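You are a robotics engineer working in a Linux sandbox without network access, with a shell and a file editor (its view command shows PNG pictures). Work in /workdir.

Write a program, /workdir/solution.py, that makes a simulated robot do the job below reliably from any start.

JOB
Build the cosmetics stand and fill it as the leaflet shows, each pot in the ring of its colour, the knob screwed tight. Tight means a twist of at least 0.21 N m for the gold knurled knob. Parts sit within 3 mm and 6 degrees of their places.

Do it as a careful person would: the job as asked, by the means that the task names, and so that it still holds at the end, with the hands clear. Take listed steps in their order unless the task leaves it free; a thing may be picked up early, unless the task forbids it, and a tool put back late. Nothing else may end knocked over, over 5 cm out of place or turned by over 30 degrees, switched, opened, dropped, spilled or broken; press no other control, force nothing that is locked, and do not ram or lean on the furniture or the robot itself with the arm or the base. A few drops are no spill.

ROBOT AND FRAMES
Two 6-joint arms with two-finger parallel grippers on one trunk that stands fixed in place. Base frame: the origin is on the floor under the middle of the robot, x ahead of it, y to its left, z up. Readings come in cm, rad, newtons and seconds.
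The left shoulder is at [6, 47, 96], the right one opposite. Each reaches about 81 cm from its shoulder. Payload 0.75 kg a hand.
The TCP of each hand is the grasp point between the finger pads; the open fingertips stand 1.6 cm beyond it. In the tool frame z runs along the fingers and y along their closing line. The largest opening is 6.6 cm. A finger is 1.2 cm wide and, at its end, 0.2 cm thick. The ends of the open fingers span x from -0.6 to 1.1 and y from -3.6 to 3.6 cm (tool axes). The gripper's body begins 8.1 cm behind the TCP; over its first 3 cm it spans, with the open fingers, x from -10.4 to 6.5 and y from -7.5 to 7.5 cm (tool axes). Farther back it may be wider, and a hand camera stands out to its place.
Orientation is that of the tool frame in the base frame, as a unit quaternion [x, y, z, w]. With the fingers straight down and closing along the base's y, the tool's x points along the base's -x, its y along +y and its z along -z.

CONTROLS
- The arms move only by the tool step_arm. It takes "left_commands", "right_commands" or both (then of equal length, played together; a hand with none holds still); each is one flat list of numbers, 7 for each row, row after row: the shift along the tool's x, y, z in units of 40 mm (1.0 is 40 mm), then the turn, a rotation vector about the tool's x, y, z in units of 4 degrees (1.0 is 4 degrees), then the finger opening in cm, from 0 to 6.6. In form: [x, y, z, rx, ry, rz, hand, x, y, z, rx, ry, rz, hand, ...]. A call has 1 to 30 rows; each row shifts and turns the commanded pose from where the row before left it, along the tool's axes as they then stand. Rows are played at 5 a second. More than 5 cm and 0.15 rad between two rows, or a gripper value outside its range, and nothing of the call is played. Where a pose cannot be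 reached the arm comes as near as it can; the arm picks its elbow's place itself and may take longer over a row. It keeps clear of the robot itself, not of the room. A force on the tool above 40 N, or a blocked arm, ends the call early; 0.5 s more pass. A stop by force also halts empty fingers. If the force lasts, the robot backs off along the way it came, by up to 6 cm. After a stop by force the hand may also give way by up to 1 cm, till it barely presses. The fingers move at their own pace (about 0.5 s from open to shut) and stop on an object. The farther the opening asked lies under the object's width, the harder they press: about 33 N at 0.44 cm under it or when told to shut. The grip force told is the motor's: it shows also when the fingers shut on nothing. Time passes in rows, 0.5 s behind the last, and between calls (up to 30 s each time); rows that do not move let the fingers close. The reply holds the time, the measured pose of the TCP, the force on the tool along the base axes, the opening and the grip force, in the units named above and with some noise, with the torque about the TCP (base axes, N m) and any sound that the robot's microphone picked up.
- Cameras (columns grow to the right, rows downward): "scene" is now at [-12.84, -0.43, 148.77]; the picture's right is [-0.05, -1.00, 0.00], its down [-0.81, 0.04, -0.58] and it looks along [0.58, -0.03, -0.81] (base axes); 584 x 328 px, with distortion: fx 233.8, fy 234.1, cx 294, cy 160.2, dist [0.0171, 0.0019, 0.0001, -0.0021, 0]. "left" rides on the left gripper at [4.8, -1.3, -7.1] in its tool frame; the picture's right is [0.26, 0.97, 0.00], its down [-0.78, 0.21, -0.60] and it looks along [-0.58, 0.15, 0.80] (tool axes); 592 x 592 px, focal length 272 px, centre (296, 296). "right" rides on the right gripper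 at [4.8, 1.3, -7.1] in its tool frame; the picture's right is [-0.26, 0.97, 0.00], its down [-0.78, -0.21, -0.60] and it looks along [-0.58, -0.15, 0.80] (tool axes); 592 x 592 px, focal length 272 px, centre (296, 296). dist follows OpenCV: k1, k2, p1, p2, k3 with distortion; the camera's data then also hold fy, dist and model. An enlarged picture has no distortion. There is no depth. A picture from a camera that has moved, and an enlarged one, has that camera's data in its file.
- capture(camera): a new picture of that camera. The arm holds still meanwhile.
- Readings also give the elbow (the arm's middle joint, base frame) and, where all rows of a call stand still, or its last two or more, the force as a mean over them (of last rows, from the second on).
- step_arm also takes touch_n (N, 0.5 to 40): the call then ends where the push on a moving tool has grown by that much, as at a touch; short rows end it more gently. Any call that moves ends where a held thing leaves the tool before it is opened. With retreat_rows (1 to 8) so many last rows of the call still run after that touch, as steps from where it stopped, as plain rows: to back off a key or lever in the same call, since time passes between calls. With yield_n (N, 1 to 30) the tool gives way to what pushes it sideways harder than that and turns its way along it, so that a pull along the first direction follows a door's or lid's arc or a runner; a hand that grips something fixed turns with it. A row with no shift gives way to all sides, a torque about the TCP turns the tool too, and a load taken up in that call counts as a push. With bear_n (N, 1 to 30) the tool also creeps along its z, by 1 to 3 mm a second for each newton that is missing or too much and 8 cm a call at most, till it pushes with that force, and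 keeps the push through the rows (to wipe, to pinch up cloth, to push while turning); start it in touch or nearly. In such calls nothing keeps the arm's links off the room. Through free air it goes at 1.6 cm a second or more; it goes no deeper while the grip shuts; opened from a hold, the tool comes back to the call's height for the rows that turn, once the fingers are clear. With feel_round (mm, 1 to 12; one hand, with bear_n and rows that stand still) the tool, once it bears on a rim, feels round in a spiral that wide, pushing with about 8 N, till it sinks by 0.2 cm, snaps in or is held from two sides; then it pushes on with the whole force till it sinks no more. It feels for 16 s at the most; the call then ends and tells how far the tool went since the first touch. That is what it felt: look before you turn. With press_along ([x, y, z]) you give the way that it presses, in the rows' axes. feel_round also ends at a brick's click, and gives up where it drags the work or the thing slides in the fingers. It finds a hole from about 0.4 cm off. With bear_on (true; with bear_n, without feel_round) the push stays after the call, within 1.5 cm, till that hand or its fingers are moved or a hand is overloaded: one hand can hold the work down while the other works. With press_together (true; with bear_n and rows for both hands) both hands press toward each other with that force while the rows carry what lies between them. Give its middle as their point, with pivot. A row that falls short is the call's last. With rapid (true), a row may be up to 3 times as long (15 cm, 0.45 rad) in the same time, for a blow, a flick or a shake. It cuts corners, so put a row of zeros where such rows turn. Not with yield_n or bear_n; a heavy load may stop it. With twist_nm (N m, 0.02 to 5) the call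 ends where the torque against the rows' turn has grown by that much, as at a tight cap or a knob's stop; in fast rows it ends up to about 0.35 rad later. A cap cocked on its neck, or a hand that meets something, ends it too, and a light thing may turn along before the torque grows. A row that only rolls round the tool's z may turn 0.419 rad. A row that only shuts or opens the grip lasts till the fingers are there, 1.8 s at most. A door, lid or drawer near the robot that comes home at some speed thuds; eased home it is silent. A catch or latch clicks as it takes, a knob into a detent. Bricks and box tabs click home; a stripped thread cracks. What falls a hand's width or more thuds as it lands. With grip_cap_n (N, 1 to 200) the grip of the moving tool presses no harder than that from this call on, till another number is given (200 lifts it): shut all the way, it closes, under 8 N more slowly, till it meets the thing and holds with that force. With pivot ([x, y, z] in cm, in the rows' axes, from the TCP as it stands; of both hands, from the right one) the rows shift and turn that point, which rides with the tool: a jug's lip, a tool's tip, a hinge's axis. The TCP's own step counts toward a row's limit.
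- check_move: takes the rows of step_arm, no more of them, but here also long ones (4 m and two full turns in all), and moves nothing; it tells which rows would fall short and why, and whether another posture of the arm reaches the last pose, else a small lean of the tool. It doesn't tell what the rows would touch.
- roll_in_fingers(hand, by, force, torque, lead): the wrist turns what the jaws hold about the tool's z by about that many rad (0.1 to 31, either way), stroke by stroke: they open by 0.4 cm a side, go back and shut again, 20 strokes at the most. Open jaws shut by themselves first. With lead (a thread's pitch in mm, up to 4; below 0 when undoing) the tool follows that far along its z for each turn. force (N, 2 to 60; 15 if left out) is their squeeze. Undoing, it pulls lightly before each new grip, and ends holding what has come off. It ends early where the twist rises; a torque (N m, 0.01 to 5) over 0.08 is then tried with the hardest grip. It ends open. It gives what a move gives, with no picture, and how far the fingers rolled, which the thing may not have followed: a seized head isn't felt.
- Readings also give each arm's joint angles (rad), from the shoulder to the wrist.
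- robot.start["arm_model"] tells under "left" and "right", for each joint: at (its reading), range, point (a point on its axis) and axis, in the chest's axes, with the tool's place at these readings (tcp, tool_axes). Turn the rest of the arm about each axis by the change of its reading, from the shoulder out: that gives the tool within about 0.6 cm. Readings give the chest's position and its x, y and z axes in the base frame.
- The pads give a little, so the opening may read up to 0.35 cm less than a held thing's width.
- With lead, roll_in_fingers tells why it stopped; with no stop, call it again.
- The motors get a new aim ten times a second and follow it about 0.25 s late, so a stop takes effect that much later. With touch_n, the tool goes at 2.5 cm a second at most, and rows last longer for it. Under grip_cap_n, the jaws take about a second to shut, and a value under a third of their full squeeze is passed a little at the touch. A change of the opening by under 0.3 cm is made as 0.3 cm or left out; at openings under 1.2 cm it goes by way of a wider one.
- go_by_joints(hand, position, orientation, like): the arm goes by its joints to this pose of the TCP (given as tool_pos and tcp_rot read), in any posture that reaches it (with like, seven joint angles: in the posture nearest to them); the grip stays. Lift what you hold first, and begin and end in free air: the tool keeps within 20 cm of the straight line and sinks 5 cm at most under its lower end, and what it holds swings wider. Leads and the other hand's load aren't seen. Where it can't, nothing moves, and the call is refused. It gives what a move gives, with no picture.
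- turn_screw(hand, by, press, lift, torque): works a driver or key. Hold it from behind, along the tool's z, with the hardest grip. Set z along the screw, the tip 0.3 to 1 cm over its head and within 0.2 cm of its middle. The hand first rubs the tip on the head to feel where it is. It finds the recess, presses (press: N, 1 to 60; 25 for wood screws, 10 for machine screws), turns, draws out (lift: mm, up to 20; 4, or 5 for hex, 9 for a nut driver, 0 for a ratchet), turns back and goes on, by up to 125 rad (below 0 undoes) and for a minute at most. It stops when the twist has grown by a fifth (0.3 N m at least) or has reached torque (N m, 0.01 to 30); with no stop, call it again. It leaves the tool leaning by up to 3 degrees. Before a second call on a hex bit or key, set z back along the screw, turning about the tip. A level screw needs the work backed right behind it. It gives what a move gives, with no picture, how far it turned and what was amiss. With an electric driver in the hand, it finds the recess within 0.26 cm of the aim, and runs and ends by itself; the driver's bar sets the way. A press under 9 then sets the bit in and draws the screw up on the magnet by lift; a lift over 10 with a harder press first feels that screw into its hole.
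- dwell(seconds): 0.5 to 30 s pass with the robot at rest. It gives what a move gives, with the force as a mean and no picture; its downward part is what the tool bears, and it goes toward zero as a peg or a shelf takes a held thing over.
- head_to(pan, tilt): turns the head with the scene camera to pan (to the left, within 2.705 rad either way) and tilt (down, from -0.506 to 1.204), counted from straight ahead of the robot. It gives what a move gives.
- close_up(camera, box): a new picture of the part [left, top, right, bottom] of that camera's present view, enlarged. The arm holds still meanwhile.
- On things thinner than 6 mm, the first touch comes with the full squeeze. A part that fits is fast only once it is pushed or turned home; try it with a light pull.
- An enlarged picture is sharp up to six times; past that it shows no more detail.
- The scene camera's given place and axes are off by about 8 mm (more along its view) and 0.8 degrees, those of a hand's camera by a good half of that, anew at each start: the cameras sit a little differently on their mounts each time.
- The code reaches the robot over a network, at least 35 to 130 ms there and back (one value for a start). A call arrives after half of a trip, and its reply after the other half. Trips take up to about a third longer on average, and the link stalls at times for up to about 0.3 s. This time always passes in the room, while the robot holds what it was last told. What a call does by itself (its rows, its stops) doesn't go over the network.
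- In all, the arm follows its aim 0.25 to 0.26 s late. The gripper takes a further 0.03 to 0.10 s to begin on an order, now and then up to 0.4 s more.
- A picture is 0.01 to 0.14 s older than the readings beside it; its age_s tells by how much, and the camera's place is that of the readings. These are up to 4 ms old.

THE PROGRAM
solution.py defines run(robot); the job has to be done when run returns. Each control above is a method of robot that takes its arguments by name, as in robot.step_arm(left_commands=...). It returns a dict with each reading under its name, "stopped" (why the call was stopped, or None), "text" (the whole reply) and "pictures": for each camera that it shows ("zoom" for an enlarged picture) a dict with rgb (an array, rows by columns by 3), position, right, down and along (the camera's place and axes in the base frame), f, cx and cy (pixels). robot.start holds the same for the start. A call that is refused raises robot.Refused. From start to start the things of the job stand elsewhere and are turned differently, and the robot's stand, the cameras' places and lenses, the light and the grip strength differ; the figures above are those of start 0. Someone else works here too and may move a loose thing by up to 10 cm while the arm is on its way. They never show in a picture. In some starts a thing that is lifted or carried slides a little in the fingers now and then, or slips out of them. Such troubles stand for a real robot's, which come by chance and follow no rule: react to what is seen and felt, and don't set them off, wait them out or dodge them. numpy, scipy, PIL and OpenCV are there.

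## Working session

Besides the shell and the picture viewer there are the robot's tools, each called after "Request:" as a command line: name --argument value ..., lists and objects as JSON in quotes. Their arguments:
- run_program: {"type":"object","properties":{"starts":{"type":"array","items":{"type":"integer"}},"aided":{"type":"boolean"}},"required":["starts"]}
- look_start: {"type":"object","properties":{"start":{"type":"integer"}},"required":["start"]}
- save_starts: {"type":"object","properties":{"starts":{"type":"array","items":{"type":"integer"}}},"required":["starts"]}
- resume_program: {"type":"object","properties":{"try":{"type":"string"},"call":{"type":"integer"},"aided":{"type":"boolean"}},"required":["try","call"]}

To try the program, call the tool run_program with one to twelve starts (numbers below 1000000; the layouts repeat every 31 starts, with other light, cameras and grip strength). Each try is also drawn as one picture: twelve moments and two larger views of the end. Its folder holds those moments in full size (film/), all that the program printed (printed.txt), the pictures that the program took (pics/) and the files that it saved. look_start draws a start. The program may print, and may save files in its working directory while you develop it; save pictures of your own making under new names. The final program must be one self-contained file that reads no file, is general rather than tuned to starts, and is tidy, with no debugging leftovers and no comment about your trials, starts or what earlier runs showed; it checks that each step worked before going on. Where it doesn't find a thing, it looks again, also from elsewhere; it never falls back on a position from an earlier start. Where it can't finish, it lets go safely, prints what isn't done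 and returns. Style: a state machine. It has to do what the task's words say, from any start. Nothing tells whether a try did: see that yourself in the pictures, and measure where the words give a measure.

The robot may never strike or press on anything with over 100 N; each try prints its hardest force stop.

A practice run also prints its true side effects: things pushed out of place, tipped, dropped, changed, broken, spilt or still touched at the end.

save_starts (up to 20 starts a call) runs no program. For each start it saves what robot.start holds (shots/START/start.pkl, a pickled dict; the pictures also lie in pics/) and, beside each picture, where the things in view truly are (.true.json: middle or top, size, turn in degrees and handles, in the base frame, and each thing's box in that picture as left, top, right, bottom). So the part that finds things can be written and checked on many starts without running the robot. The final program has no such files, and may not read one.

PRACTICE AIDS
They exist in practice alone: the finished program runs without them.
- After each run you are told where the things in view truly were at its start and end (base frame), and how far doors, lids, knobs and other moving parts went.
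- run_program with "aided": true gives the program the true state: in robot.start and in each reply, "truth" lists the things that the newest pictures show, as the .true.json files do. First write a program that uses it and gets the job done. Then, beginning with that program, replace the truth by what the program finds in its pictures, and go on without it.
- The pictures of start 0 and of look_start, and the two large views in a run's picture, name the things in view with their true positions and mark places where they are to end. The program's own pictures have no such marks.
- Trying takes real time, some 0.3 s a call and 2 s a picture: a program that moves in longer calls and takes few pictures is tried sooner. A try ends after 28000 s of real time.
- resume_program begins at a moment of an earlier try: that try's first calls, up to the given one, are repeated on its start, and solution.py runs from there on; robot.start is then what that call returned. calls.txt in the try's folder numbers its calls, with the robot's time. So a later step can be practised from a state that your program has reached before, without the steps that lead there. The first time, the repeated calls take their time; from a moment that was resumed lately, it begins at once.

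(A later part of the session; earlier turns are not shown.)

```bash
cd /workdir && cat src/f_world.py
```

```text
# ------------------------------------------------------------------ what stands where

MAT_COLOUR = np.array([0.367, 0.51, 0.467], np.float32)
COLOURS = {  # hue (degrees), saturation and brightness, in light that gives the mat its colour
    "white": ((-60, 300), (0.0, 0.13), 0.72),
    "pink": ((-30, 12), (0.09, 0.42), 0.35),
    "pale": ((-60, 50), (0.0, 0.42), 0.25),
    "red": ((-25, 16), (0.42, 1.0), 0.12),
    "gold": ((26, 100), (0.42, 1.0), 0.12),
    "yellow": ((36, 66), (0.40, 1.0), 0.2),
    "green": ((122, 160), (0.40, 1.0), 0.12),
    "blue": ((192, 236), (0.36, 1.0), 0.12),
    "purple": ((240, 295), (0.24, 1.0), 0.12),
}


def level_grid(xs, ys, z):
    return np.stack(np.broadcast_arrays(xs[:, None], ys[None], z), -1).astype(float)


@dataclass(eq=False)
class Thing:
    kind: Kind
    pose: np.ndarray = None     # None while it is not known
    seat: np.ndarray = None     # its pose in the foot's frame, once it is on the stand
    failures: Counter = field(default_factory=Counter)    # how often each grip has not worked


class World:
    """The room, the stand and the loose parts, as far as they have been seen."""

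    MAT_SHAPE, RACKS_SHAPE, RAILS_SHAPE = mat_shape(), racks_shape(), rails_shape()
    ROOM, PLATFORM = room_shapes(), platform_shape()
    LAYER = block((-26, -62, -9), (49, 62, 7.5))      # the room in which loose parts may stand

    def __init__(self):
        self.mat, self.platform = None, np.eye(4)
        self.foot = Thing(FOOT)
        self.steps = [[Thing(kind) for kind in step] for step in LEAFLET]
        self.parts = sum(self.steps, [])
        self.rings = {}
        self.mirages = []     # kinds and poses that the scene camera has shown, and a closer look has not

    def with_foot_at(self, place):
        world = copy(self)
        world.foot = Thing(FOOT, place)
        return world

    def due(self):
        """The parts that the leaflet's first unfinished step still needs."""
        return next(filter(None, ([t for t in step if t.seat is None] for step in self.steps)), [])

    def seated(self, kind):
        return [t.seat for t in self.parts if t.kind is kind and t.seat is not None]

    def seats(self, kind):
        """The free seats for a part of this kind, in the foot's frame."""
        if kind in POTS:
            seats = [shift(*diagonal(self.rings[kind.colour], RING_CIRCLE), kind.level)]
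        elif kind is LIPSTICK:
            seats = [shift(*apply(self.seated(TRAY)[0], (*diagonal(k, SOCKET_CIRCLE), 0))[:2], kind.level) for k in range(4)]
        elif kind is DIVIDER:
            seats = []
            for turn in FOOT.turns:
                groove, lugs = apply(self.seated(COLUMN)[0] @ turn, (1.65, 0, 7)), apply(turn, (8.7, 0, 0))
                way = unit((lugs - groove) * (1, 1, 0))
                seats.append(pose(rot_z(bearing(way)), lugs - way * (8.7 - DIVIDER_MIDDLE) + UP * kind.level))
        else:
            seats = [shift(z=kind.level)]
        return [s for s in seats if all(norm((s - taken)[:3, 3]) > 1 for taken in self.seated(kind))]

    @property
    def loose(self):
        return [t for t in self.parts if t.seat is None]

    @property
    def strays(self):
        """The loose parts that have come to rest on the stand."""
        return [t for t in self.loose if t.pose is not None and norm((t.pose - self.foot.pose)[:2, 3]) < FOOT.radius - 1]

    @property
    def load(self):
        return len(self.parts) - len(self.loose)

    @property
    def is_light(self):
        """Whether the stand is still light enough for a shoulder to lift, if it is not too far out."""
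        return self.load <= 3

    def stand(self):
        """The foot and all that sits on it, in the foot's frame."""
        return [(FOOT.shape, np.eye(4))] + [(t.kind.shape, t.seat) for t in self.parts if t.seat is not None]

    def bodies(self, thing):
        """The shapes that move with a thing, in its frame."""
        return self.stand() if thing is self.foot else [(thing.kind.shape, np.eye(4))]

    def paints(self, thing):
        """Colours, and the points of a thing that have them, in its frame."""
        rings = [(colour, ring_points(k)) for colour, k in self.rings.items() if thing is self.foot]
        return rings + [(colour, apply(m, points)) for shape, m in self.bodies(thing) for colour, points in shape.paints]

    def things(self, without=()):
        """Shapes and poses of the stand and the loose parts."""
        found = [(t.kind.shape, t.pose) for t in self.loose if t.pose is not None and t not in without]
        if self.foot.pose is not None and self.foot not in without:
            found += [(shape, self.foot.pose @ seat) for shape, seat in self.stand()]
        return found

    def fixtures(self):
        """The racks and the rails; these lie squarely under the washer while it is on them."""
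        rails = self.mat @ shift(*RAILS)
        for thing in self.loose:
            if thing.kind is WASHER and thing.pose is not None and norm((thing.pose - rails)[:3, 3] * (1, 1, 5)) < 2.5:
                rails = pose(rails[:3, :3], thing.pose[:3, 3])
        return [(self.RACKS_SHAPE, self.mat), (self.RAILS_SHAPE, rails)]

    def screens(self, without=()):
        """What may hide a thing in a picture."""
        return self.things(without) + self.fixtures() + [(self.PLATFORM, self.platform)]

    def solids(self, without=()):
        """What a hand has to keep clear of; to take the thin washer, its fingertips may touch the mat."""
        floor = shift(z=-0.55 * any(thing and thing.kind is WASHER for thing in without)) @ self.mat
        return self.screens(without) + [(shape, floor) for shape in (self.MAT_SHAPE, *self.ROOM)]

    def clutter(self, *without):
        """Points all over the loose parts, the racks and the rails."""
        corners = [apply(place, list(product(*box.T))) for shape, place in self.fixtures() for box in shape.boxes]
        return np.concatenate(corners + [apply(t.pose, t.kind.outline) for t in self.loose
                                         if t.pose is not None and t not in without])

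    @staticmethod
    def clearance(balls, solids):
        """The least gap between some balls and some solids, counted up to 3 cm."""
        least, middle = 3.0, balls[:, :3].mean(0)
        size = (np.linalg.norm(balls[:, :3] - middle, axis=1) + balls[:, 3]).max()
        for shape, place in solids:
            back = inverse(place)
            if box_distance(apply(back, middle)[None], shape.bounds[None])[0, 0] < size + least:
                least = min(least, (shape.distance(apply(back, balls[:, :3]), balls[:, 3] + least) - balls[:, 3]).min())
        return least

    def off_mat(self, point):
        """How far a point lies outside the mat (below 0 inside), and the way out."""
        local = apply(inverse(self.mat), point)[:2]
        over = np.abs(local) - MAT_HALF
        way = over.clip(0) if over.max() > 0 else (over == over.max()) * 1.0
        return norm(over.clip(0)) + min(over.max(), 0), self.mat[:3, :2] @ unit(way * np.sign(local))

    def rests(self, kind, view, pixel, lying):
        """Poses in which a part could rest with its coloured patch at this pixel."""
        patch = UP * kind.patch[0]

        def seen_at(rot, base):
            return pose(rot, view.ground(pixel, base + (rot @ patch)[2]) - rot @ patch)

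        on_rails = seen_at(np.eye(3), MAT + RAILS[2])
        if kind is WASHER and norm((on_rails - self.holders(kind)[0])[:3, 3]) < 2.5:
            return [on_rails]
        if lying:
            off = self.off_mat(view.ground(pixel, MAT + kind.radius))[0]
            return [seen_at(rot_z(a) @ rot_y(np.pi / 2), z + kind.radius)
                    for z, fits in ((MAT, off < 2), (TABLE, off > -1)) if fits for a in np.arange(12) * np.pi / 6]
        off, way = self.off_mat(seen_at(np.eye(3), MAT)[:3, 3])
        levels = [(np.eye(3), z) for z, fits in ((MAT, off < 2), (TABLE, off > kind.radius - 3)) if fits]
        if kind.radius > 1.4 and -2 < off < kind.radius + 1:
            lean = np.arcsin(min((MAT - TABLE) / (kind.radius + max(off, 0)), 0.34))
            levels.append((rot_of(np.cross(UP, way) * lean), TABLE + kind.radius * np.sin(lean)))
        yaws = yaw_of(self.mat) + np.arange(0, 360 / (kind.folds or 360), 30) * DEG
        return [seen_at(rot @ rot_z(a), z) for rot, z in levels for a in yaws]

    def holders(self, kind):
        """The poses in which racks and rails hold parts of this kind."""
        return [self.mat @ shift(*at) for at in {DIVIDER: RACKS, WASHER: [RAILS]}.get(kind, [])]

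    def unsteady(self, kind, place):
        """How far a standing part is from a pose in which mat or table would bear it."""
        if lean_of(place) > 5 * DEG:
            return 0.0
        off = self.off_mat(place[:3, 3])[0]
        return max(0.0, off if place[2, 3] > (MAT + TABLE) / 2 else kind.radius - off)

    def crowded(self, kind, place):
        """Whether a part at this place would stand in a thing that is known."""
        core = apply(place, [UP * kind.height * share for share in (0.15, 0.5, 0.85)])
        for other in self.loose:
            if other.pose is not None:
                gap = norm(apply(other.pose, UP * other.kind.height / 2) - core[1])
                if gap < max(0.7 * (kind.half_width + other.kind.half_width), 1.5):
                    return True
        return any(shape.distance(apply(inverse(m), core), 2).min() < max(min(kind.half_width, 2) - 0.7, -0.1)
                   for shape, m in self.things())


def find_mat(view):
    """The mat's pose as this view shows it, or None."""
    xs, ys = np.arange(10, 90, 0.5), np.arange(-70, 70, 0.5)
    red, green, _ = np.moveaxis(view.sample(view.tone, level_grid(xs, ys, MAT)), 2, 0)
    greenness, shown = (green - red) / (green + red + 40), green > 0
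    greenness = cv2.blur((greenness - np.median(greenness[shown])) * shown, (MAT_HALF[::-1] * 4).astype(int).tolist(),
                         borderType=cv2.BORDER_CONSTANT)
    row, column = np.unravel_index(greenness.argmax(), greenness.shape)
    fit = Fitter([view], [(World.MAT_SHAPE, np.eye(4))]).find(shift(xs[row], ys[column], MAT), spread(1.5, 0.8, 0.8, 2))
    return fit.pose if fit.match > 0.35 else None


class Finder:
    """Looks for parts in one view: by their colour first, then by their edges."""

    CELL = 0.25
    SURE, CERTAIN = 0.66, 0.76

    def __init__(self, world, view, screens=(), mirages=()):
        self.world, self.view, self.screens, self.mirages = world, view, list(screens), mirages
        smooth = cv2.GaussianBlur(view.rgb, (0, 0), 1.0).astype(np.float32)
        on_mat = view.sample(smooth, apply(world.mat, level_grid(np.arange(-14, 15), np.arange(-38, 39), 0)))
        on_mat = on_mat[on_mat.min(2) > 0]
        mat = np.median(on_mat, 0) if len(on_mat) else MAT_COLOUR * 200
        gain = MAT_COLOUR / mat
        self.hsv = cv2.cvtColor(np.minimum(smooth * gain, 255 * gain.min()), cv2.COLOR_RGB2HSV)
        self.hsv[..., 0] = (self.hsv[..., 0] + 60) % 360 - 60
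        self.masks = {}

    def mask(self, colour):
        if colour not in self.masks:
            hue, saturation, brightness = COLOURS[colour]
            inside = cv2.inRange(self.hsv, (hue[0], saturation[0], brightness), (hue[1], saturation[1], 99))
            self.masks[colour] = cv2.dilate(inside, None).astype(np.float32) / 255
        return self.masks[colour]

    def blobs(self, kind):
        """Pixels at which the part's colour shows in about the right size, the likeliest first."""
        height, radius = kind.patch
        grid = level_grid(np.arange(-26, 24, self.CELL), np.arange(-60, 60, self.CELL), height)
        points = apply(self.world.mat, grid)
        top = self.view.sample(self.mask(kind.colour), points)
        taken = np.zeros(self.hsv.shape[:2], np.uint8)
        for shape, place in self.world.things():
            pixels, depth = self.view.project(apply(place, shape.marks[shape.marks[:, 2] < 8, :3]))
            if depth.min() > 1:
                cv2.fillConvexPoly(taken, cv2.convexHull(pixels.astype(np.int32)), 1)
        size = 0.55 * radius / self.CELL
        score = cv2.GaussianBlur(top, (0, 0), size) - cv2.GaussianBlur(top, (0, 0), 2 * size)
        on_leaflet = (grid[..., 0] + height > 19) & (np.abs(grid[..., 1] + 6) < 30)
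        score[on_leaflet | (self.view.sample(taken, points) > 0)] *= 0.25
        for _ in range(24):
            row, column = np.unravel_index(score.argmax(), score.shape)
            if score[row, column] < 0.02:
                return
            cv2.circle(score, (int(column), int(row)), int((radius + 0.8) / self.CELL), 0, -1)
            yield self.view.project(points[row, column])[0]

    def coloured(self, thing, place, reach=0.0):
        """The share of the part's painted faces that show their colours, at the best pose within reach; and that pose."""
        moves = np.arange(-reach, reach + 0.01, self.CELL)
        moves = level_grid(moves, moves, 0).reshape(-1, 3)
        colours, points = zip(*self.world.paints(thing))
        colours, points = np.repeat(colours, [len(p) for p in points]), apply(place, np.concatenate(points))
        facing = ~hidden(points, self.view.eye, [(shape, place @ m) for shape, m in self.world.bodies(thing)], Shape.SKIN)
        shown = facing & ~hidden(points, self.view.eye, self.world.screens([thing]) + self.screens, 0)
        score = np.zeros(len(moves))
        for colour in set(colours[shown]):
            score += self.view.sample(self.mask(colour), points[shown & (colours == colour)] + moves[:, None]).sum(1)
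        score = score / max(shown.sum(), 0.6 * facing.sum(), 1) - 0.01 * np.linalg.norm(moves, axis=1)
        return score.max(), shift(*moves[score.argmax()]) @ place

    def fitter(self, thing):
        return Fitter([self.view], self.world.bodies(thing), self.world.screens([thing]) + self.screens, thing.kind.middle)

    def ring_colours(self):
        """For each colour, the number of the foot's ring that has it."""
        rings = apply(self.world.foot.pose, [ring_points(k) for k in range(4)])
        shares = {pot.colour: self.view.sample(self.mask(pot.colour), rings).mean(1) for pot in POTS}
        order = max(permutations(range(4)), key=lambda ks: sum(share[k] for share, k in zip(shares.values(), ks)))
        return dict(zip(shares, order))

    def guesses(self, thing, lying):
        """Poses worth a closer look, the likeliest first."""
        kind, found = thing.kind, []
        for rank, pixel in enumerate(self.blobs(kind)):
            for place in self.world.rests(kind, self.view, pixel, lying):
                if not self.world.crowded(kind, place):
                    share, place = self.coloured(thing, place, 1.5)
                    if share > 0.4:
                        found.append((0.03 * rank - share, place))
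            if len(found) > 30:
                break
        held = [place for place in self.world.holders(kind) if not self.world.crowded(kind, place)]
        return held + [place for _, place in sorted(found, key=lambda f: f[0])[:18]]

    def confirm(self, thing, least):
        """The pose of a part that was known, or None if the view shows that it has gone."""
        fit = self.fitter(thing).find(thing.pose, spread(0.3, 0.05, 0.5, 2), 1)
        if fit.count < 15:
            return thing.pose
        if fit.match * min(1.0, 0.3 + self.coloured(thing, fit.pose)[0]) < 0.9 * least:
            return None
        return thing.pose if apart(thing.pose, fit.pose)[0] < 0.7 else fit.pose

    def stand(self, least):
        """The stand's pose: the known one if the view agrees with it, else the best one round about, or None."""
        foot, known, fitter = self.world.foot, self.world.foot.pose, self.fitter(self.world.foot)
        fit = fitter.find(known, spread(0.6, 0.2, 0.3, 5))
        if fit.match < self.SURE:
            pan = Fitter([self.view], [(pan_shape(), np.eye(4))], fitter.others)
            spot = best_of(pan.find(shift(x, y) @ known, spread(1.2, 0.2, 0.3, 0), 1)
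                           for x, y in product(range(-12, 13, 3), repeat=2))
            fit = best_of([fit] + [fitter.find(place @ turn, spread(0.6, 0.2, 0.3, 6), 1)
                                   for place in (known, spot.pose) for turn in TURNS[:6]])
        if fit.match < least:
            return None
        places = FOOT.turned_like(fit.pose, known) @ FOOT.turns
        place = places[np.argmax([self.coloured(foot, place)[0] for place in places] + np.array([0.03, 0, 0, 0]))]
        distance, angle = apart(known, place)
        return known if distance < 0.9 and angle < 5 * DEG else upright(place, MAT)

    def is_mirage(self, kind, place):
        return any(other is kind and norm((place - seen)[:3, 3]) < 1.2 and place[:3, 2] @ seen[:3, 2] > 0.9
                   for other, seen in self.mirages)

    def find(self, thing, least):
        """The pose of a part that is missing, if some place matches it by at least this much."""
        kind, fitter, best, found = thing.kind, self.fitter(thing), least, None
        for lying in (False, True)[:1 + kind.can_lie]:
            if best > self.SURE:
                break
            for guess in self.guesses(thing, lying):
                slack = 3.0 if lean_of(guess) > 0.05 else 0.4
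                fit = fitter.find(guess, spread(0.4 + 0.1 * kind.radius, 0.08 * slack, slack,
                                                12 if kind.folds or lying else 0), 2)
                score = fit.match * min(1.0, 0.1 + self.coloured(thing, fit.pose)[0])
                score -= 0.2 * min(self.world.unsteady(kind, fit.pose), 1.0) + 0.05 * lying
                self.log.append((kind.name, lying, round(score, 2), round(fit.match, 2), fit.pose))
                if score > best and not self.world.crowded(kind, fit.pose) and not self.is_mirage(kind, fit.pose):
                    best, found = score, fit.pose
                if best > self.CERTAIN:
                    break
        return found

    log = []
```

```bash
cd /workdir && sed -n 1,345p src/i_job.py
```

```text
# ------------------------------------------------------------------ the job

class State(Enum):
    STOW = auto()
    LOCATE = auto()
    CALIBRATE = auto()
    SURVEY = auto()
    SEARCH = auto()
    CHOOSE = auto()
    HAUL = auto()
    PUSH = auto()
    PICK = auto()
    CARRY = auto()
    LINE_UP = auto()
    INSERT = auto()
    REPLAN = auto()
    SET_DOWN = auto()
    PUT_BACK = auto()
    SCREW = auto()
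    TIGHTEN = auto()
    RELEASE = auto()
    RECOVER = auto()
    GIVE_UP = auto()
    FINISH = auto()


class Job:
    """The state machine: each state is the method of its name, and returns the next state."""

    SEEN = 0.45           # the least share of a thing's edges that a picture has to show
    TIGHT = 0.21          # the twist in N m that the knob has to take
    PATIENCE = 12         # troubles and moves that may pass with no part getting onto the stand
    SEARCH_ORDER = [TRAY, DISH, DIVIDER, *POTS, LIPSTICK, COLUMN, SPACER, WASHER, KNOB]

    def __init__(self, robot):
        self.robot, self.world = robot, World()
        self.arms = [Arm(robot, side, robot.start["chest position"]) for side in ("left", "right")]
        self.head = None
        self.calibrated = False
        self.move = None          # the move that is under way
        self.hold = None          # the pose of its thing in the tool's frame, while it is held
        self.way_out = None       # a tool pose straight toward which the working arm gets clear
        self.attempts = 0         # how often the held part has stuck
        self.failed = None        # the state in which the last trouble came
        self.setbacks = 0

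    def run(self, state=State.STOW):
        while state:
            if self.setbacks > self.PATIENCE + 5:
                state = State.GIVE_UP
            try:
                state = getattr(self, state.name.lower())()
            except Trouble as trouble:
                print(f"{state.name.lower()}: {trouble}")
                self.failed, self.setbacks = state, self.setbacks + 1
                state = None if state is State.GIVE_UP else State.RECOVER
        missing = Counter(thing.kind.name for thing in self.world.loose)
        print("not done: " + ", ".join(f"{count} x {name}" for name, count in missing.items()) if missing else "done")

    @property
    def planner(self):
        return Planner(self.world, self.arms)

    @property
    def arm(self):
        return self.move.pick.arm

    @property
    def thing(self):
        return self.move.thing

    @property
    def held(self):
        """The pose of the thing in the hand."""
        return self.arm.pose @ self.hold

    def go(self, arm, posture):
        """Takes an arm, with what it holds, on a free way to a posture."""
        if self.hold is not None and arm is self.arm:
            route = self.planner.route(arm, arm.joints, posture, arm.width, self.thing, self.hold)
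        else:
            route = self.planner.route(arm, arm.joints, posture, max(arm.opening, arm.width))
        if not route:
            raise Trouble(f"there is no free way for the {arm.side} arm")
        arm.travel(route)

    def park(self, keep=None):
        for arm in self.arms:
            if arm is not keep and np.abs(arm.joints - arm.park).max() > 0.15:
                self.go(arm, arm.park)

    # ---- getting to know the place

    def stow(self):
        for arm in self.arms:
            arm.stow()
            arm.find_mount()
        return State.LOCATE

    def overview(self):
        corners = np.array(list(product((19, 80), (-56, 60), (74, 82))))
        return self.head.look(corners, 3, 2)

    def locate(self):
        self.head = Head(self.robot, pan=0.1 * (0, 1, -1)[self.setbacks % 3])
        world, view = self.world, self.overview()
        world.foot.pose, world.mat = None, find_mat(view)
        if world.mat is None:
            raise Trouble("the mat is not to be seen")
        foot = Finder(world, view).find(world.foot, 0.8 * self.SEEN)
        if foot is None:
            raise Trouble("the stand's foot is not to be seen")
        fitter, ray = Fitter([view], world.stand(), middle=UP * 2), unit(foot[:3, 3] - view.eye)
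        fit = best_of(fitter.find(shift(*ray * far) @ foot, spread(1.2, 0.8, 1.0, 2)) for far in np.arange(-4.5, 5, 1.5))
        if fit.match < self.SEEN + 0.1:
            raise Trouble("the stand's foot is not to be seen well")
        world.foot.pose = upright(foot, MAT)
        self.head.correction = world.foot.pose @ inverse(fit.pose)
        view.pose = self.head.correction @ view.pose
        guess = upright(self.head.correction @ world.mat, MAT)
        world.mat = Fitter([view], [(World.MAT_SHAPE, np.eye(4))]).find(guess, spread(1, 0, 0, 2)).pose
        world.rings = Finder(world, view).ring_colours()
        return State.CALIBRATE

    def calibrate(self):
        world = self.world
        for arm in self.arms:
            calibration, solids = Calibration(arm, world.foot.pose), world.solids()

            def is_free(q):
                balls = arm.bulk(q, Arm.OPEN)
                return (balls[:-6, 2] - balls[:-6, 3]).min() > 100 and world.clearance(balls + (0, 0, 0, 2), solids) > 2.5

            postures = calibration.viewpoints(is_free, 11)
            wanted, spare = postures[:7], postures[7:]
            while wanted:
                q = wanted.pop(np.argmin([np.abs(p - arm.joints).max() for p in wanted]))
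                direct = all(is_free(p) for p in np.linspace(arm.joints, q, 9)[1:-1])
                arm.travel([q] if direct else [arm.park, q])
                whole, screens = arm.look(), [arm.screen()]
                doubt = spread(2, 1.5, 3.5) if len(calibration.sightings) < 3 else spread(1, 1, 2)
                fit = Fitter([whole], world.stand(), screens, UP * 2).find(world.foot.pose, doubt, 5)
                near = arm.look(apply(fit.pose, FOOT.outline[FOOT.outline[:, 2] < 11]), 0.5)
                fit = Fitter([whole, near], world.stand(), screens, UP * 2).refine(fit.pose, fit.pose, spread(1, 1, 3))
                if fit.match > 0.55:
                    calibration.add(near, fit.pose)
                if not wanted and spare and calibration.agreeing() < 6:
                    wanted.append(spare.pop(0))
            arm.travel([arm.park])
            if calibration.agreeing() < 4:
                raise Trouble(f"the {arm.side} hand's views of the foot do not agree")
        world.platform = shift(*np.mean([(arm.base - arm.read.base)[:3, 3] for arm in self.arms], 0))
        self.calibrated = True
        return State.SURVEY

    def survey(self):
        """Checks in a picture of the table that all is where it was, and looks for what is not."""
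        world = self.world
        self.park()
        finder = Finder(world, self.overview(), mirages=world.mirages)
        stand = finder.stand(self.SEEN)
        if stand is None:
            raise Trouble("the stand is not to be seen")
        strays, moved = world.strays, stand @ inverse(world.foot.pose)
        world.foot.pose = stand
        for thing in world.loose:
            if self.holds(thing):
                thing.pose = self.held
            elif thing in strays:
                thing.pose = moved @ thing.pose
            elif thing.pose is not None:
                thing.pose = finder.confirm(thing, self.SEEN)
        self.find_missing(finder)
        if self.hold is not None:
            return State.REPLAN
        if not world.due() or self.setbacks > self.PATIENCE:
            return State.FINISH
        return State.CHOOSE if self.ready() else State.SEARCH

    def holds(self, thing):
        return self.hold is not None and thing is self.thing

    def ready(self):
        """The parts that are due and whose places are known; those astray on the stand come first."""
        known = [thing for thing in self.world.due() if thing.pose is not None]
        return [thing for thing in known if thing in self.world.strays] or known

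    def find_missing(self, finder):
        for thing in sorted(self.world.loose, key=lambda t: self.SEARCH_ORDER.index(t.kind)):
            if thing.pose is None:
                thing.pose = finder.find(thing, self.SEEN)

    def search(self):
        """Looks over the table with the hands' cameras till a part that is due shows."""
        for radius, arm in product((27, 47), self.arms):
            self.park(arm)
            for waist in np.array([-0.2, -0.65, -1.05]) * arm.hand:
                tool = arm.base @ spin(waist) @ pose(rot_y(np.pi - 0.3), (radius, 0, 8))
                if self.planner.route(arm, arm.joints, arm.posture(tool), Arm.OPEN):
                    arm.opening = Arm.OPEN
                    self.go(arm, arm.posture(tool))
                    self.find_missing(Finder(self.world, arm.look(), [arm.screen()]))
                    if self.ready():
                        return State.CHOOSE
        self.setbacks += 3
        raise Trouble(f"the {self.world.due()[0].kind.name} is not to be seen")

    def doubt(self, thing):
        """Forgets where a part was seen."""
        self.world.mirages.append((thing.kind, thing.pose))
        thing.pose = None

    # ---- one move

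    def choose(self):
        things = self.ready()
        self.move = self.planner.next_move(things)
        if not self.move:
            for thing in things:
                self.doubt(thing)
            raise Trouble(f"there is no way to move the {things[0].kind.name}")
        self.setbacks += not self.move.onto_stand
        self.attempts = 0
        self.park(self.arm)
        if self.thing is not self.world.foot:
            return State.PICK
        return State.PUSH if self.move.pick.grip in PUSHES else State.HAUL

    def sight_stand(self, arm, views, doubt):
        """Puts the stand's pose right by what a hand's camera shows."""
        world = self.world
        others = world.screens([world.foot]) + [arm.screen()]
        fitter = Fitter(views, world.stand(), others, UP * 2)
        fit = fitter.find(world.foot.pose, doubt)
        if fit.count > 60:
            if fit.match < Finder.SURE:
                fit = best_of([fit, fitter.find(world.foot.pose, np.maximum(doubt, spread(0.8, 0.3, 1.2, 5)), 5)])
            if fit.match < self.SEEN + 0.1 * min(apart(world.foot.pose, fit.pose)[0] / 0.6, 1):
                raise Trouble("the stand is not where it was")
            world.foot.pose = fit.pose
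        return fit

    def sight(self, arm, views, thing, guess, doubt):
        """A part's pose, near a guess, by what a hand's camera shows."""
        others = self.world.screens([thing]) + [arm.screen()]
        return Fitter(views, [(thing.kind.shape, np.eye(4))], others, thing.kind.middle).find(guess, doubt)

    def approach(self, visit):
        arm = visit.arm
        arm.opening = visit.opening
        self.go(arm, arm.posture(visit.near))
        self.way_out = visit.near

    def reach(self, visit):
        """Takes the hand from its way in to the thing."""
        arm, tool, way = visit.arm, visit.tool, -unit(visit.back)
        arm.settle(np.eye(4), shift(*way * -3.5) @ tool, (0.2, 0.12, 0.3), way, rounds=4)
        for short, step in ((0.9, 1.0), (0.3, 0.35), (0.0, 0.35)):
            left = (tool - arm.pose)[:3, 3]
            if left @ way > short + 0.1:
                arm.glide(left - way * short, step=step)
        if apart(arm.pose, tool)[0] > 0.45:
            raise Trouble(f"the hand does not get to the {self.thing.kind.name}")

    def grasp(self, visit):
        arm = visit.arm
        self.reach(visit)
        arm.grip(0.0, grip_cap_n=self.thing.kind.squeeze)
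        if not max(-0.45, Arm.EMPTY - visit.grip.width) < arm.width - visit.grip.width < 0.3:
            raise Trouble(f"the {self.thing.kind.name} is not well in the hand")
        self.hold = inverse(arm.pose) @ visit.place
        self.hold[1, 3] = inverse(visit.grip.tool)[1, 3]

    @property
    def has_slipped(self):
        return self.arm.width < max(Arm.EMPTY, 0.3 * self.move.pick.grip.width)

    def check_grip(self):
        if self.has_slipped:
            raise Trouble(f"the {self.thing.kind.name} has slipped out")

    def let_go(self, visit):
        arm = visit.arm
        arm.grip(visit.opening)
        back = arm.pose[:3, :3] @ visit.tool[:3, :3].T @ visit.back
        self.hold, self.way_out = None, shift(*back) @ arm.pose
        arm.glide(UP * Arm.SLACK * 0.7, back)
        self.way_out = None

    def approach_stand(self):
        """Takes the hand near the stand, and returns the move's starting place in the foot's frame."""
        visit, foot = self.move.pick, self.world.foot
        known = inverse(foot.pose) @ visit.place
        self.approach(visit)
        self.sight_stand(self.arm, [self.arm.look()], spread(0.5, 0.1, 0.3, 2))
        visit.place = foot.pose @ known
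        return known

    def push(self):
        """Slides the stand over the mat, with the shut fingers against its rim."""
        move, arm, foot = self.move, self.arm, self.world.foot
        self.approach_stand()
        arm.grip(0.0)
        self.reach(move.pick)
        start, way = foot.pose, (move.put.place - move.pick.place)[:3, 3] * (1, 1, 0)
        try:
            for tool in line(move.pick.tool, way + unit(way), 1.5)[1:]:
                arm.glide((tool - arm.pose)[:3, 3], step=0.5)
                if apart(arm.pose, tool)[0] > 3.5:
                    raise Trouble("the stand does not slide")
        finally:
            foot.pose = shift(*(arm.pose - move.pick.tool)[:3, 3] * (1, 1, 0)) @ start
            arm.draw(-unit(way) * 1.5)
            self.way_out = None
            arm.draw(move.put.back)
        with suppress(Trouble):
            self.sight_stand(arm, [arm.look()], spread(1.5, 0.1, 0.3, 10))
        return State.SURVEY

    def haul(self):
        """Lifts the stand a little by its post, and sets it down elsewhere."""
        move, arm, foot = self.move, self.arm, self.world.foot
        known = self.approach_stand()
        self.grasp(move.pick)
        gripped = arm.pose
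        arm.draw(UP * move.pick.rise, step=0.7)
        self.check_grip()
        foot.pose = move.put.place @ inverse(known)
        arm.steer(shift(*(arm.pose - gripped)[:3, 3]) @ move.put.place @ inverse(self.hold), step=0.8)
        self.bring_down(gripped[2, 3])
        foot.pose = upright(self.held @ inverse(known), MAT)
        self.let_go(move.put)
        with suppress(Trouble):
            self.sight_stand(arm, [arm.look()], spread(1.0, 0.1, 0.3, 8))
        return State.SURVEY

    def bring_down(self, height):
        """Lowers the hand to a height, or till its load stands."""
        arm = self.arm
        arm.glide(-UP * (0.5 * Arm.SLACK + max(arm.pose[2, 3] - height - 0.5, 0)), step=0.5)
        for _ in range(8):
            before = arm.pose[2, 3]
            if before < height + 0.1:
```

```bash
cd /workdir && sed -n 345,690p src/i_job.py
```

```text
            if before < height + 0.1:
                return
            arm.glide(-UP * 0.4, step=0.3)
            if before - arm.pose[2, 3] < 0.15 and before < height + 0.8:
                return

    def pick(self):
        visit, arm, thing = self.move.pick, self.arm, self.thing
        known, lying = inverse(thing.pose) @ visit.place, lean_of(thing.pose) > 1
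        self.approach(visit)
        view = arm.look(apply(thing.pose, thing.kind.outline), 2.0)
        doubt = spread(0.6, 0.1 if thing.kind is DIVIDER else 0.4, 2, 5 if thing.kind.folds or lying else 0)
        fit = self.sight(arm, [view], thing, thing.pose, doubt)
        if fit.match < self.SEEN:
            self.doubt(thing)
            thing.pose = Finder(self.world, arm.look(), [arm.screen()]).find(thing, self.SEEN + 0.1)
            if thing.pose is None:
                raise Trouble(f"the {thing.kind.name} is not where it was")
            self.way_out, self.setbacks = None, self.setbacks + 1
            return State.CHOOSE
        distance, angle = apart(thing.pose, fit.pose)
        thing.pose = fit.pose
        if distance > 1.2 or angle > 9 * DEG:
            self.way_out, self.setbacks = None, self.setbacks + 1
            return State.CHOOSE
        visit.place = thing.pose @ known
        self.grasp(visit)
        self.way_out = shift(z=visit.rise) @ arm.pose
        if thing.kind is KNOB and self.move.onto_stand and apart(self.held, self.goal())[0] < 1.2:
            return State.SCREW
        arm.draw(UP * visit.rise)
        self.way_out = None
        self.check_grip()
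        return State.CARRY

    def carry(self):
        self.go(self.arm, self.arm.posture(self.move.put.above))
        self.way_out = self.move.put.above
        self.check_grip()
        return State.LINE_UP if self.move.onto_stand else State.SET_DOWN

    def sight_held(self, views, doubt):
        """The pose of the part in the hand; it may have slid far between the fingers.

        A divider is seen edge-on, so it is taken to lie flat on the pads, and to slide straight down unless it slides far.
        """
        arm, thing, flat = self.arm, self.thing, self.thing.kind is DIVIDER
        known = arm.pose @ (flat_on_pads(self.hold) if flat else self.hold)

        def in_hand(place, turn):
            aside, tilt = (0.08, 0.6) if flat else (place, turn)
            return np.kron(np.eye(2), arm.pose[:3, :3]) * (place, aside, place, tilt * DEG, turn * DEG, tilt * DEG)

        fit = self.sight(arm, views, thing, known, in_hand(doubt, 12 * doubt))
        if fit.match < self.SEEN + 0.13:
            pads = arm.pose @ shift(z=0.8)
            for x, z, turn in product((-0.8, 0, 0.8), (-0.8, 0, 0.8, 1.6), (-0.25, 0, 0.25)):
                other = self.sight(arm, views, thing, pads @ pose(rot_y(turn), (x, 0, z)) @ inverse(pads) @ known, in_hand(0.25, 4))
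                if other.match > fit.match + 0.05 and other.count > 0.5 * fit.count:
                    fit = other
        if fit.match < self.SEEN:
            raise Trouble(f"the {thing.kind.name} is not to be seen in the hand")
        if flat:
            sunk = self.sight(arm, views, thing, known, np.c_[in_hand(0, 0), spread(0, doubt)[:, 2]])
            distance, angle = apart(sunk.pose @ shift(z=3), fit.pose @ shift(z=3))
            if distance < 0.45 and angle < 2.5 * DEG:
                return sunk.pose
        return fit.pose

    def measure(self, doubt):
        """Finds how the part lies in the hand, and where the stand is."""
        arm, thing = self.arm, self.thing
        points = apply(self.held, thing.kind.outline)
        views = [arm.look(), arm.look(np.r_[points, points - UP * 2], 0.5)]
        thing.pose = self.sight_held(views, doubt)
        self.hold = inverse(arm.pose) @ thing.pose
        if self.move.onto_stand:
            self.sight_stand(arm, views, spread(2 * doubt, 0.1, 0.2, 12 * doubt))
            for host in self.world.parts:
                if (host.kind, thing.kind) in ((COLUMN, DIVIDER), (TRAY, LIPSTICK)):
                    square = host.kind.turned_like(shift(z=host.kind.level), host.seat)
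                    self.sight_seat(arm, views, host, square, spread(0.05, 0, 0, 2.5))

    def sight_seat(self, arm, views, thing, seat, doubt):
        """Puts a part on the stand, as near to a seat as the views show it."""
        foot = self.world.foot.pose
        thing.seat, thing.pose = None, foot @ seat
        fit = self.sight(arm, views, thing, thing.pose, doubt)
        found = inverse(foot) @ fit.pose if fit.match > self.SEEN else seat
        thing.seat = upright(found, seat[2, 3])
        return fit

    def seat(self):
        """The seat that the held part is to take, in the foot's frame."""
        wanted = inverse(self.world.foot.pose) @ self.move.put.place
        return min(self.world.seats(self.thing.kind), key=lambda seat: apart(seat, wanted)[0])

    def goal(self):
        """The pose that the held part is to take."""
        place = self.world.foot.pose @ self.seat() if self.move.onto_stand else self.move.put.place
        return self.thing.kind.turned_like(place, self.held)

    def height(self):
        """How far the held part is over its goal."""
        return (self.held - self.goal())[2, 3]

    def lead(self, guide):
        """A frame in the held part where it enters a guide, and that frame's goal."""
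        goal = self.goal()
        frame = inverse(goal) @ self.world.foot.pose @ self.seat() @ shift(guide.x) if guide.x else np.eye(4)
        return frame, goal @ frame @ shift(guide.room)

    def lower(self, height, step, guide=None):
        """Takes the held part down to a height over its goal, in line with a guide, and tells whether it gets there."""
        lag = 0.0
        while self.height() > height + 0.1 and lag < 0.75:
            before, aside = self.height(), np.zeros(3)
            down = before - height + 0.05
            if guide and down > 0.6:
                frame, goal = self.lead(guide)
                down, aside = down / np.ceil(down / 1.6), (goal - self.held @ frame)[:3, 3] * (0.8, 0.8, 0)
            self.arm.sidle(aside, down, step)
            lag += 0.95 * down - (before - self.height())
        return self.height() < height + 0.2

    def sink(self, height, step, guide=None):
        """Lowers the held part likewise; where it catches, the hand feels round for the way on."""
        while not self.lower(height, step, guide):
            caught = self.height()
            self.arm.feel(3, 4)
            if self.height() > caught - 0.15:
                return False
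        return True

    def hover(self):
        """A frame in the held part, and its place over the first guide.

        A touch from below springs the hand outward and forward, so the place lies a little the other way.
        """
        arm, kind = self.arm, self.thing.kind
        frame, goal = self.lead(kind.guides[0])
        spring = (0.04 * unit((arm.pose - arm.base)[:3, 3]) + arm.pose[:3, :3] @ (-0.05, 0, 0.1)) * (1, 1, 0)
        return frame, shift(*UP * (kind.depth + 0.7) - spring) @ goal

    def line_up(self):
        """Holds the part squarely over its first guide, unless it has come to lie otherwise in the hand."""
        self.measure(0.3)
        for extra in np.arange(5) * 0.02:
            play = np.add(self.thing.kind.play, extra)
            distance, angle = apart(self.hold, inverse(self.move.put.grip.tool))
            if distance > 0.6 or angle > 5 * DEG:
                return State.REPLAN
            frame, place = self.hover()
            self.arm.settle(self.hold @ frame, place, play)
            self.measure(0.1)
            frame, place = self.hover()
            miss = inverse(place) @ self.held @ frame
            if norm(miss[:3, 3] / play) < 1.4 and lean_of(miss) < (1.4 + 15 * extra) * DEG:
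                return State.INSERT
        raise Trouble(f"the {self.thing.kind.name} does not come to rest over its place")

    def enter(self, guide):
        """Lowers the held part into a guide, and tells whether it is seen in it."""
        kind = self.thing.kind
        top = guide.top - kind.level
        inside = max(top - 1.1, kind.drop + 0.1)
        if not ((guide is kind.guides[0] or self.sink(top + 0.4, 1.0, guide)) and self.sink(inside, 0.3)):
            return False
        self.measure(0.15)
        ends = np.array([(other.x, 0, 0) for other in kind.guides])
        misses = apply(inverse(self.goal()) @ self.held, ends) - ends
        in_line = (np.abs(misses[:, :2]) < (0.7, 0.4)).all() and apart(self.held, self.goal())[1] < 7 * DEG
        return in_line and self.height() < inside + 0.3

    def insert(self):
        """Takes the part through its guides to its seat; where it sticks, it is drawn out for another attempt."""
        kind = self.thing.kind
        if all(map(self.enter, kind.guides)) and self.sink(kind.drop + 0.5, 1.0, kind.guides[-1]) and self.sink(kind.drop, 0.3):
            return State.SCREW if kind is KNOB else State.RELEASE
        self.arm.draw(UP * max(kind.depth + 1.2 - self.height(), 1.0))
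        self.check_grip()
        self.attempts += 1
        if self.attempts % 3 == 0:
            raise Trouble(f"the {kind.name} does not go in")
        return State.LINE_UP

    def replan(self):
        """Finds a goal for the part as it lies in the hand: its seat, or else a place on the mat."""
        move, thing, self.way_out = self.move, self.thing, None
        thing.pose, grip = self.held, Grip(inverse(self.hold), move.pick.grip.width, 0.0)
        swivelled = thing.kind is WASHER and apart(grip.tool, move.pick.grip.tool)[1] > 15 * DEG
        worn_out = thing.failures[move.pick.grip] >= (4 if thing.kind is DIVIDER else 2)
        may_seat = not (worn_out or swivelled) and self.setbacks <= self.PATIENCE
        self.move = self.planner.from_hand(move, grip, may_seat) or move
        return State.PUT_BACK if self.move is move else State.CARRY

    def touch_down(self):
        """Lowers the held part till it stands; a divider has to find the slots of its rack."""
        if self.thing.kind is DIVIDER:
            self.arm.settle(self.hold, shift(z=RACK_HEIGHT + 0.7) @ self.goal(), np.add(DIVIDER.play, 0.02))
            if not self.sink(0.5, 0.3):
                raise Trouble("the divider does not go into its rack")
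        else:
            self.arm.settle(self.hold, shift(z=1.0) @ self.goal(), (0.5, 0.5, 0.4), rounds=3)
        self.lower(-0.05, 0.4)
        return State.RELEASE

    def set_down(self):
        with suppress(Trouble):
            self.measure(0.3)
        return self.touch_down()

    def put_back(self):
        """Takes the hand back to where it took the part; what bears the part there sets it straight."""
        pick = self.move.pick
        self.move, self.hold = Move(self.thing, pick, pick, False), inverse(pick.grip.tool)
        self.go(self.arm, self.arm.posture(pick.above))
        self.way_out = pick.above
        return self.touch_down()

    def regrip(self, angle):
        """Lets the knob go, turns the wrist back to an angle, sees how high the knob is and grips it again."""
        arm, knob, grip = self.arm, self.thing, self.move.put.grip
        height = self.height()
        knob.pose, self.hold = self.held, None
        arm.grip(Arm.OPEN)
        arm.roll(angle)
        views = [arm.look(), arm.look(apply(knob.pose, KNOB.outline), 1.5)]
        self.sight_stand(arm, views, spread(0.3, 0.1, 0.2, 2))
        knob.pose = self.world.foot.pose @ shift(z=KNOB.level + height)
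        fit = self.sight(arm, views, knob, knob.pose, spread(0.03, 0.15))
        if fit.match < self.SEEN + 0.1:
            fit = best_of([fit, self.sight(arm, views, knob, knob.pose, spread(0.2, 0.3, 2, 0))])
        if fit.match < self.SEEN:
            raise Trouble("the knob is not to be seen on the post")
        knob.pose = fit.pose
        off = (knob.pose @ grip.tool - arm.pose)[:3, 3]
        if norm(off) > 1.4:
            raise Trouble("the hand has left the knob's middle")
        if norm(off[:2]) > 0.25:
            arm.settle(np.eye(4), shift(*off) @ arm.pose, (0.15, 0.15, 0.25), rounds=3)
        elif abs(off[2]) > 0.2:
            arm.glide(UP * off[2], step=0.3)
        self.hold = inverse(arm.pose) @ knob.pose
        arm.grip(0.0)
        self.check_grip()

    def screw(self):
        """Turns the knob down by one stroke of the wrist: pressed on till the thread has it, slowly near its seat."""
        arm, before, seated = self.arm, self.height(), False
        if before > KNOB.drop - 0.15:
            arm.roll(Arm.STROKE, 0.25, twist_nm=0.2, bear_n=4)
            arm.glide(UP * 0.5 * Arm.SLACK)
        elif before > 0.2:
            arm.roll(Arm.STROKE, twist_nm=0.2)
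        else:
            seated = not arm.roll(Arm.STROKE, 0.09, twist_nm=0.12)
        self.regrip(0.0 if seated else -Arm.STROKE)
        self.setbacks += before - self.height() < 0.02
        return State.TIGHTEN if seated else State.SCREW

    def tighten(self):
        """Turns the seated knob on in small steps, till two readings show that it is well over tight."""
        twists = [0.0]
        for angle in np.arange(1, 26) * 0.04:
            self.arm.roll(angle, 0.021)
            twists = sorted([*twists, self.arm.twist])
            if twists[-2] > 1.5 * self.TIGHT:
                break
        if twists[-2] < 1.2 * self.TIGHT:
            raise Trouble("the knob does not get tight")
        return State.RELEASE

    def release(self):
        """Lets the part go, and looks whether it stays where it should."""
        arm, thing, onto_stand = self.arm, self.thing, self.move.onto_stand
        seat, thing.pose = onto_stand and self.seat(), self.goal()
        self.let_go(self.move.put)
        views = [arm.look(), arm.look(apply(thing.pose, thing.kind.outline), 1.0)]
        if onto_stand:
            self.sight_stand(arm, views, spread(0.3, 0.1, 0.2, 1.5))
        yaw = 4 * bool(thing.kind.folds)
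        loose = self.sight(arm, views, thing, thing.pose, spread(0.3, 0.3, 3, yaw))
        if onto_stand:
            misses = [self.sight(arm, views, thing, self.world.foot.pose @ seat @ miss, spread(0.08, 0.04, 0.5, 1))
                      for miss in thing.kind.misses]
            fit = self.sight_seat(arm, views, thing, seat, spread(0.15, 0.04, 0.5, yaw))
            distance, angle = apart(seat, thing.seat)
            best = fit.match > max(self.SEEN, 0.78 * loose.match, *(miss.match for miss in misses))
            if best and distance < 0.27 and angle < 5 * DEG:
                thing.seat, self.setbacks = thing.seat if thing.kind in (COLUMN, TRAY) else seat, 0
                return State.SURVEY
            loose = best_of([loose, *misses])
        thing.seat, thing.pose = None, loose.pose if loose.match > self.SEEN else None
        if onto_stand or thing.pose is None:
            raise Trouble(f"the {thing.kind.name} is not in its place")
        return State.SURVEY

    # ---- when a step has not worked

    def recover(self):
        """Gets the working hand clear, with the part if it still has it."""
        for arm in self.arms:
            arm.call("dwell", seconds=0.5)
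        if not self.calibrated:
            return State.STOW
        if self.failed in (State.HAUL, State.PUSH, State.PICK, State.CARRY, State.LINE_UP, State.INSERT, State.RELEASE):
            self.thing.failures[self.move.pick.grip] += 1
        if self.hold is not None and self.thing is self.world.foot:
            if not self.has_slipped:
                self.bring_down((self.world.foot.pose @ self.move.pick.grip.tool)[2, 3])
            self.let_go(self.move.put)
        elif self.hold is not None and self.failed in (State.SCREW, State.TIGHTEN):
            self.thing.pose, self.hold = self.held, None
        elif self.hold is not None and self.has_slipped:
            if self.failed is State.INSERT:
                return State.RELEASE
            self.hold = self.thing.pose = None
        if self.way_out is not None:
            way_out, self.way_out = self.way_out, None
            if self.hold is None:
                self.arm.grip(self.move.pick.opening)
            self.arm.glide((way_out - self.arm.pose)[:3, 3] + UP * Arm.SLACK, step=1.0)
        return State.SURVEY

    def give_up(self):
        """Lets what is still in a hand down till it stands, before the hand opens."""
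        if self.hold is not None:
            with suppress(Trouble):
                self.arm.glide(UP * (TABLE - self.arm.pose[2, 3]), touch_n=6)
            self.arm.grip(min(self.arm.width + 1.5, Arm.OPEN))
            self.hold = None
            self.arm.glide(UP * 15)
        self.park()

    def finish(self):
        self.park()


def run(robot):
    Job(robot).run()
```

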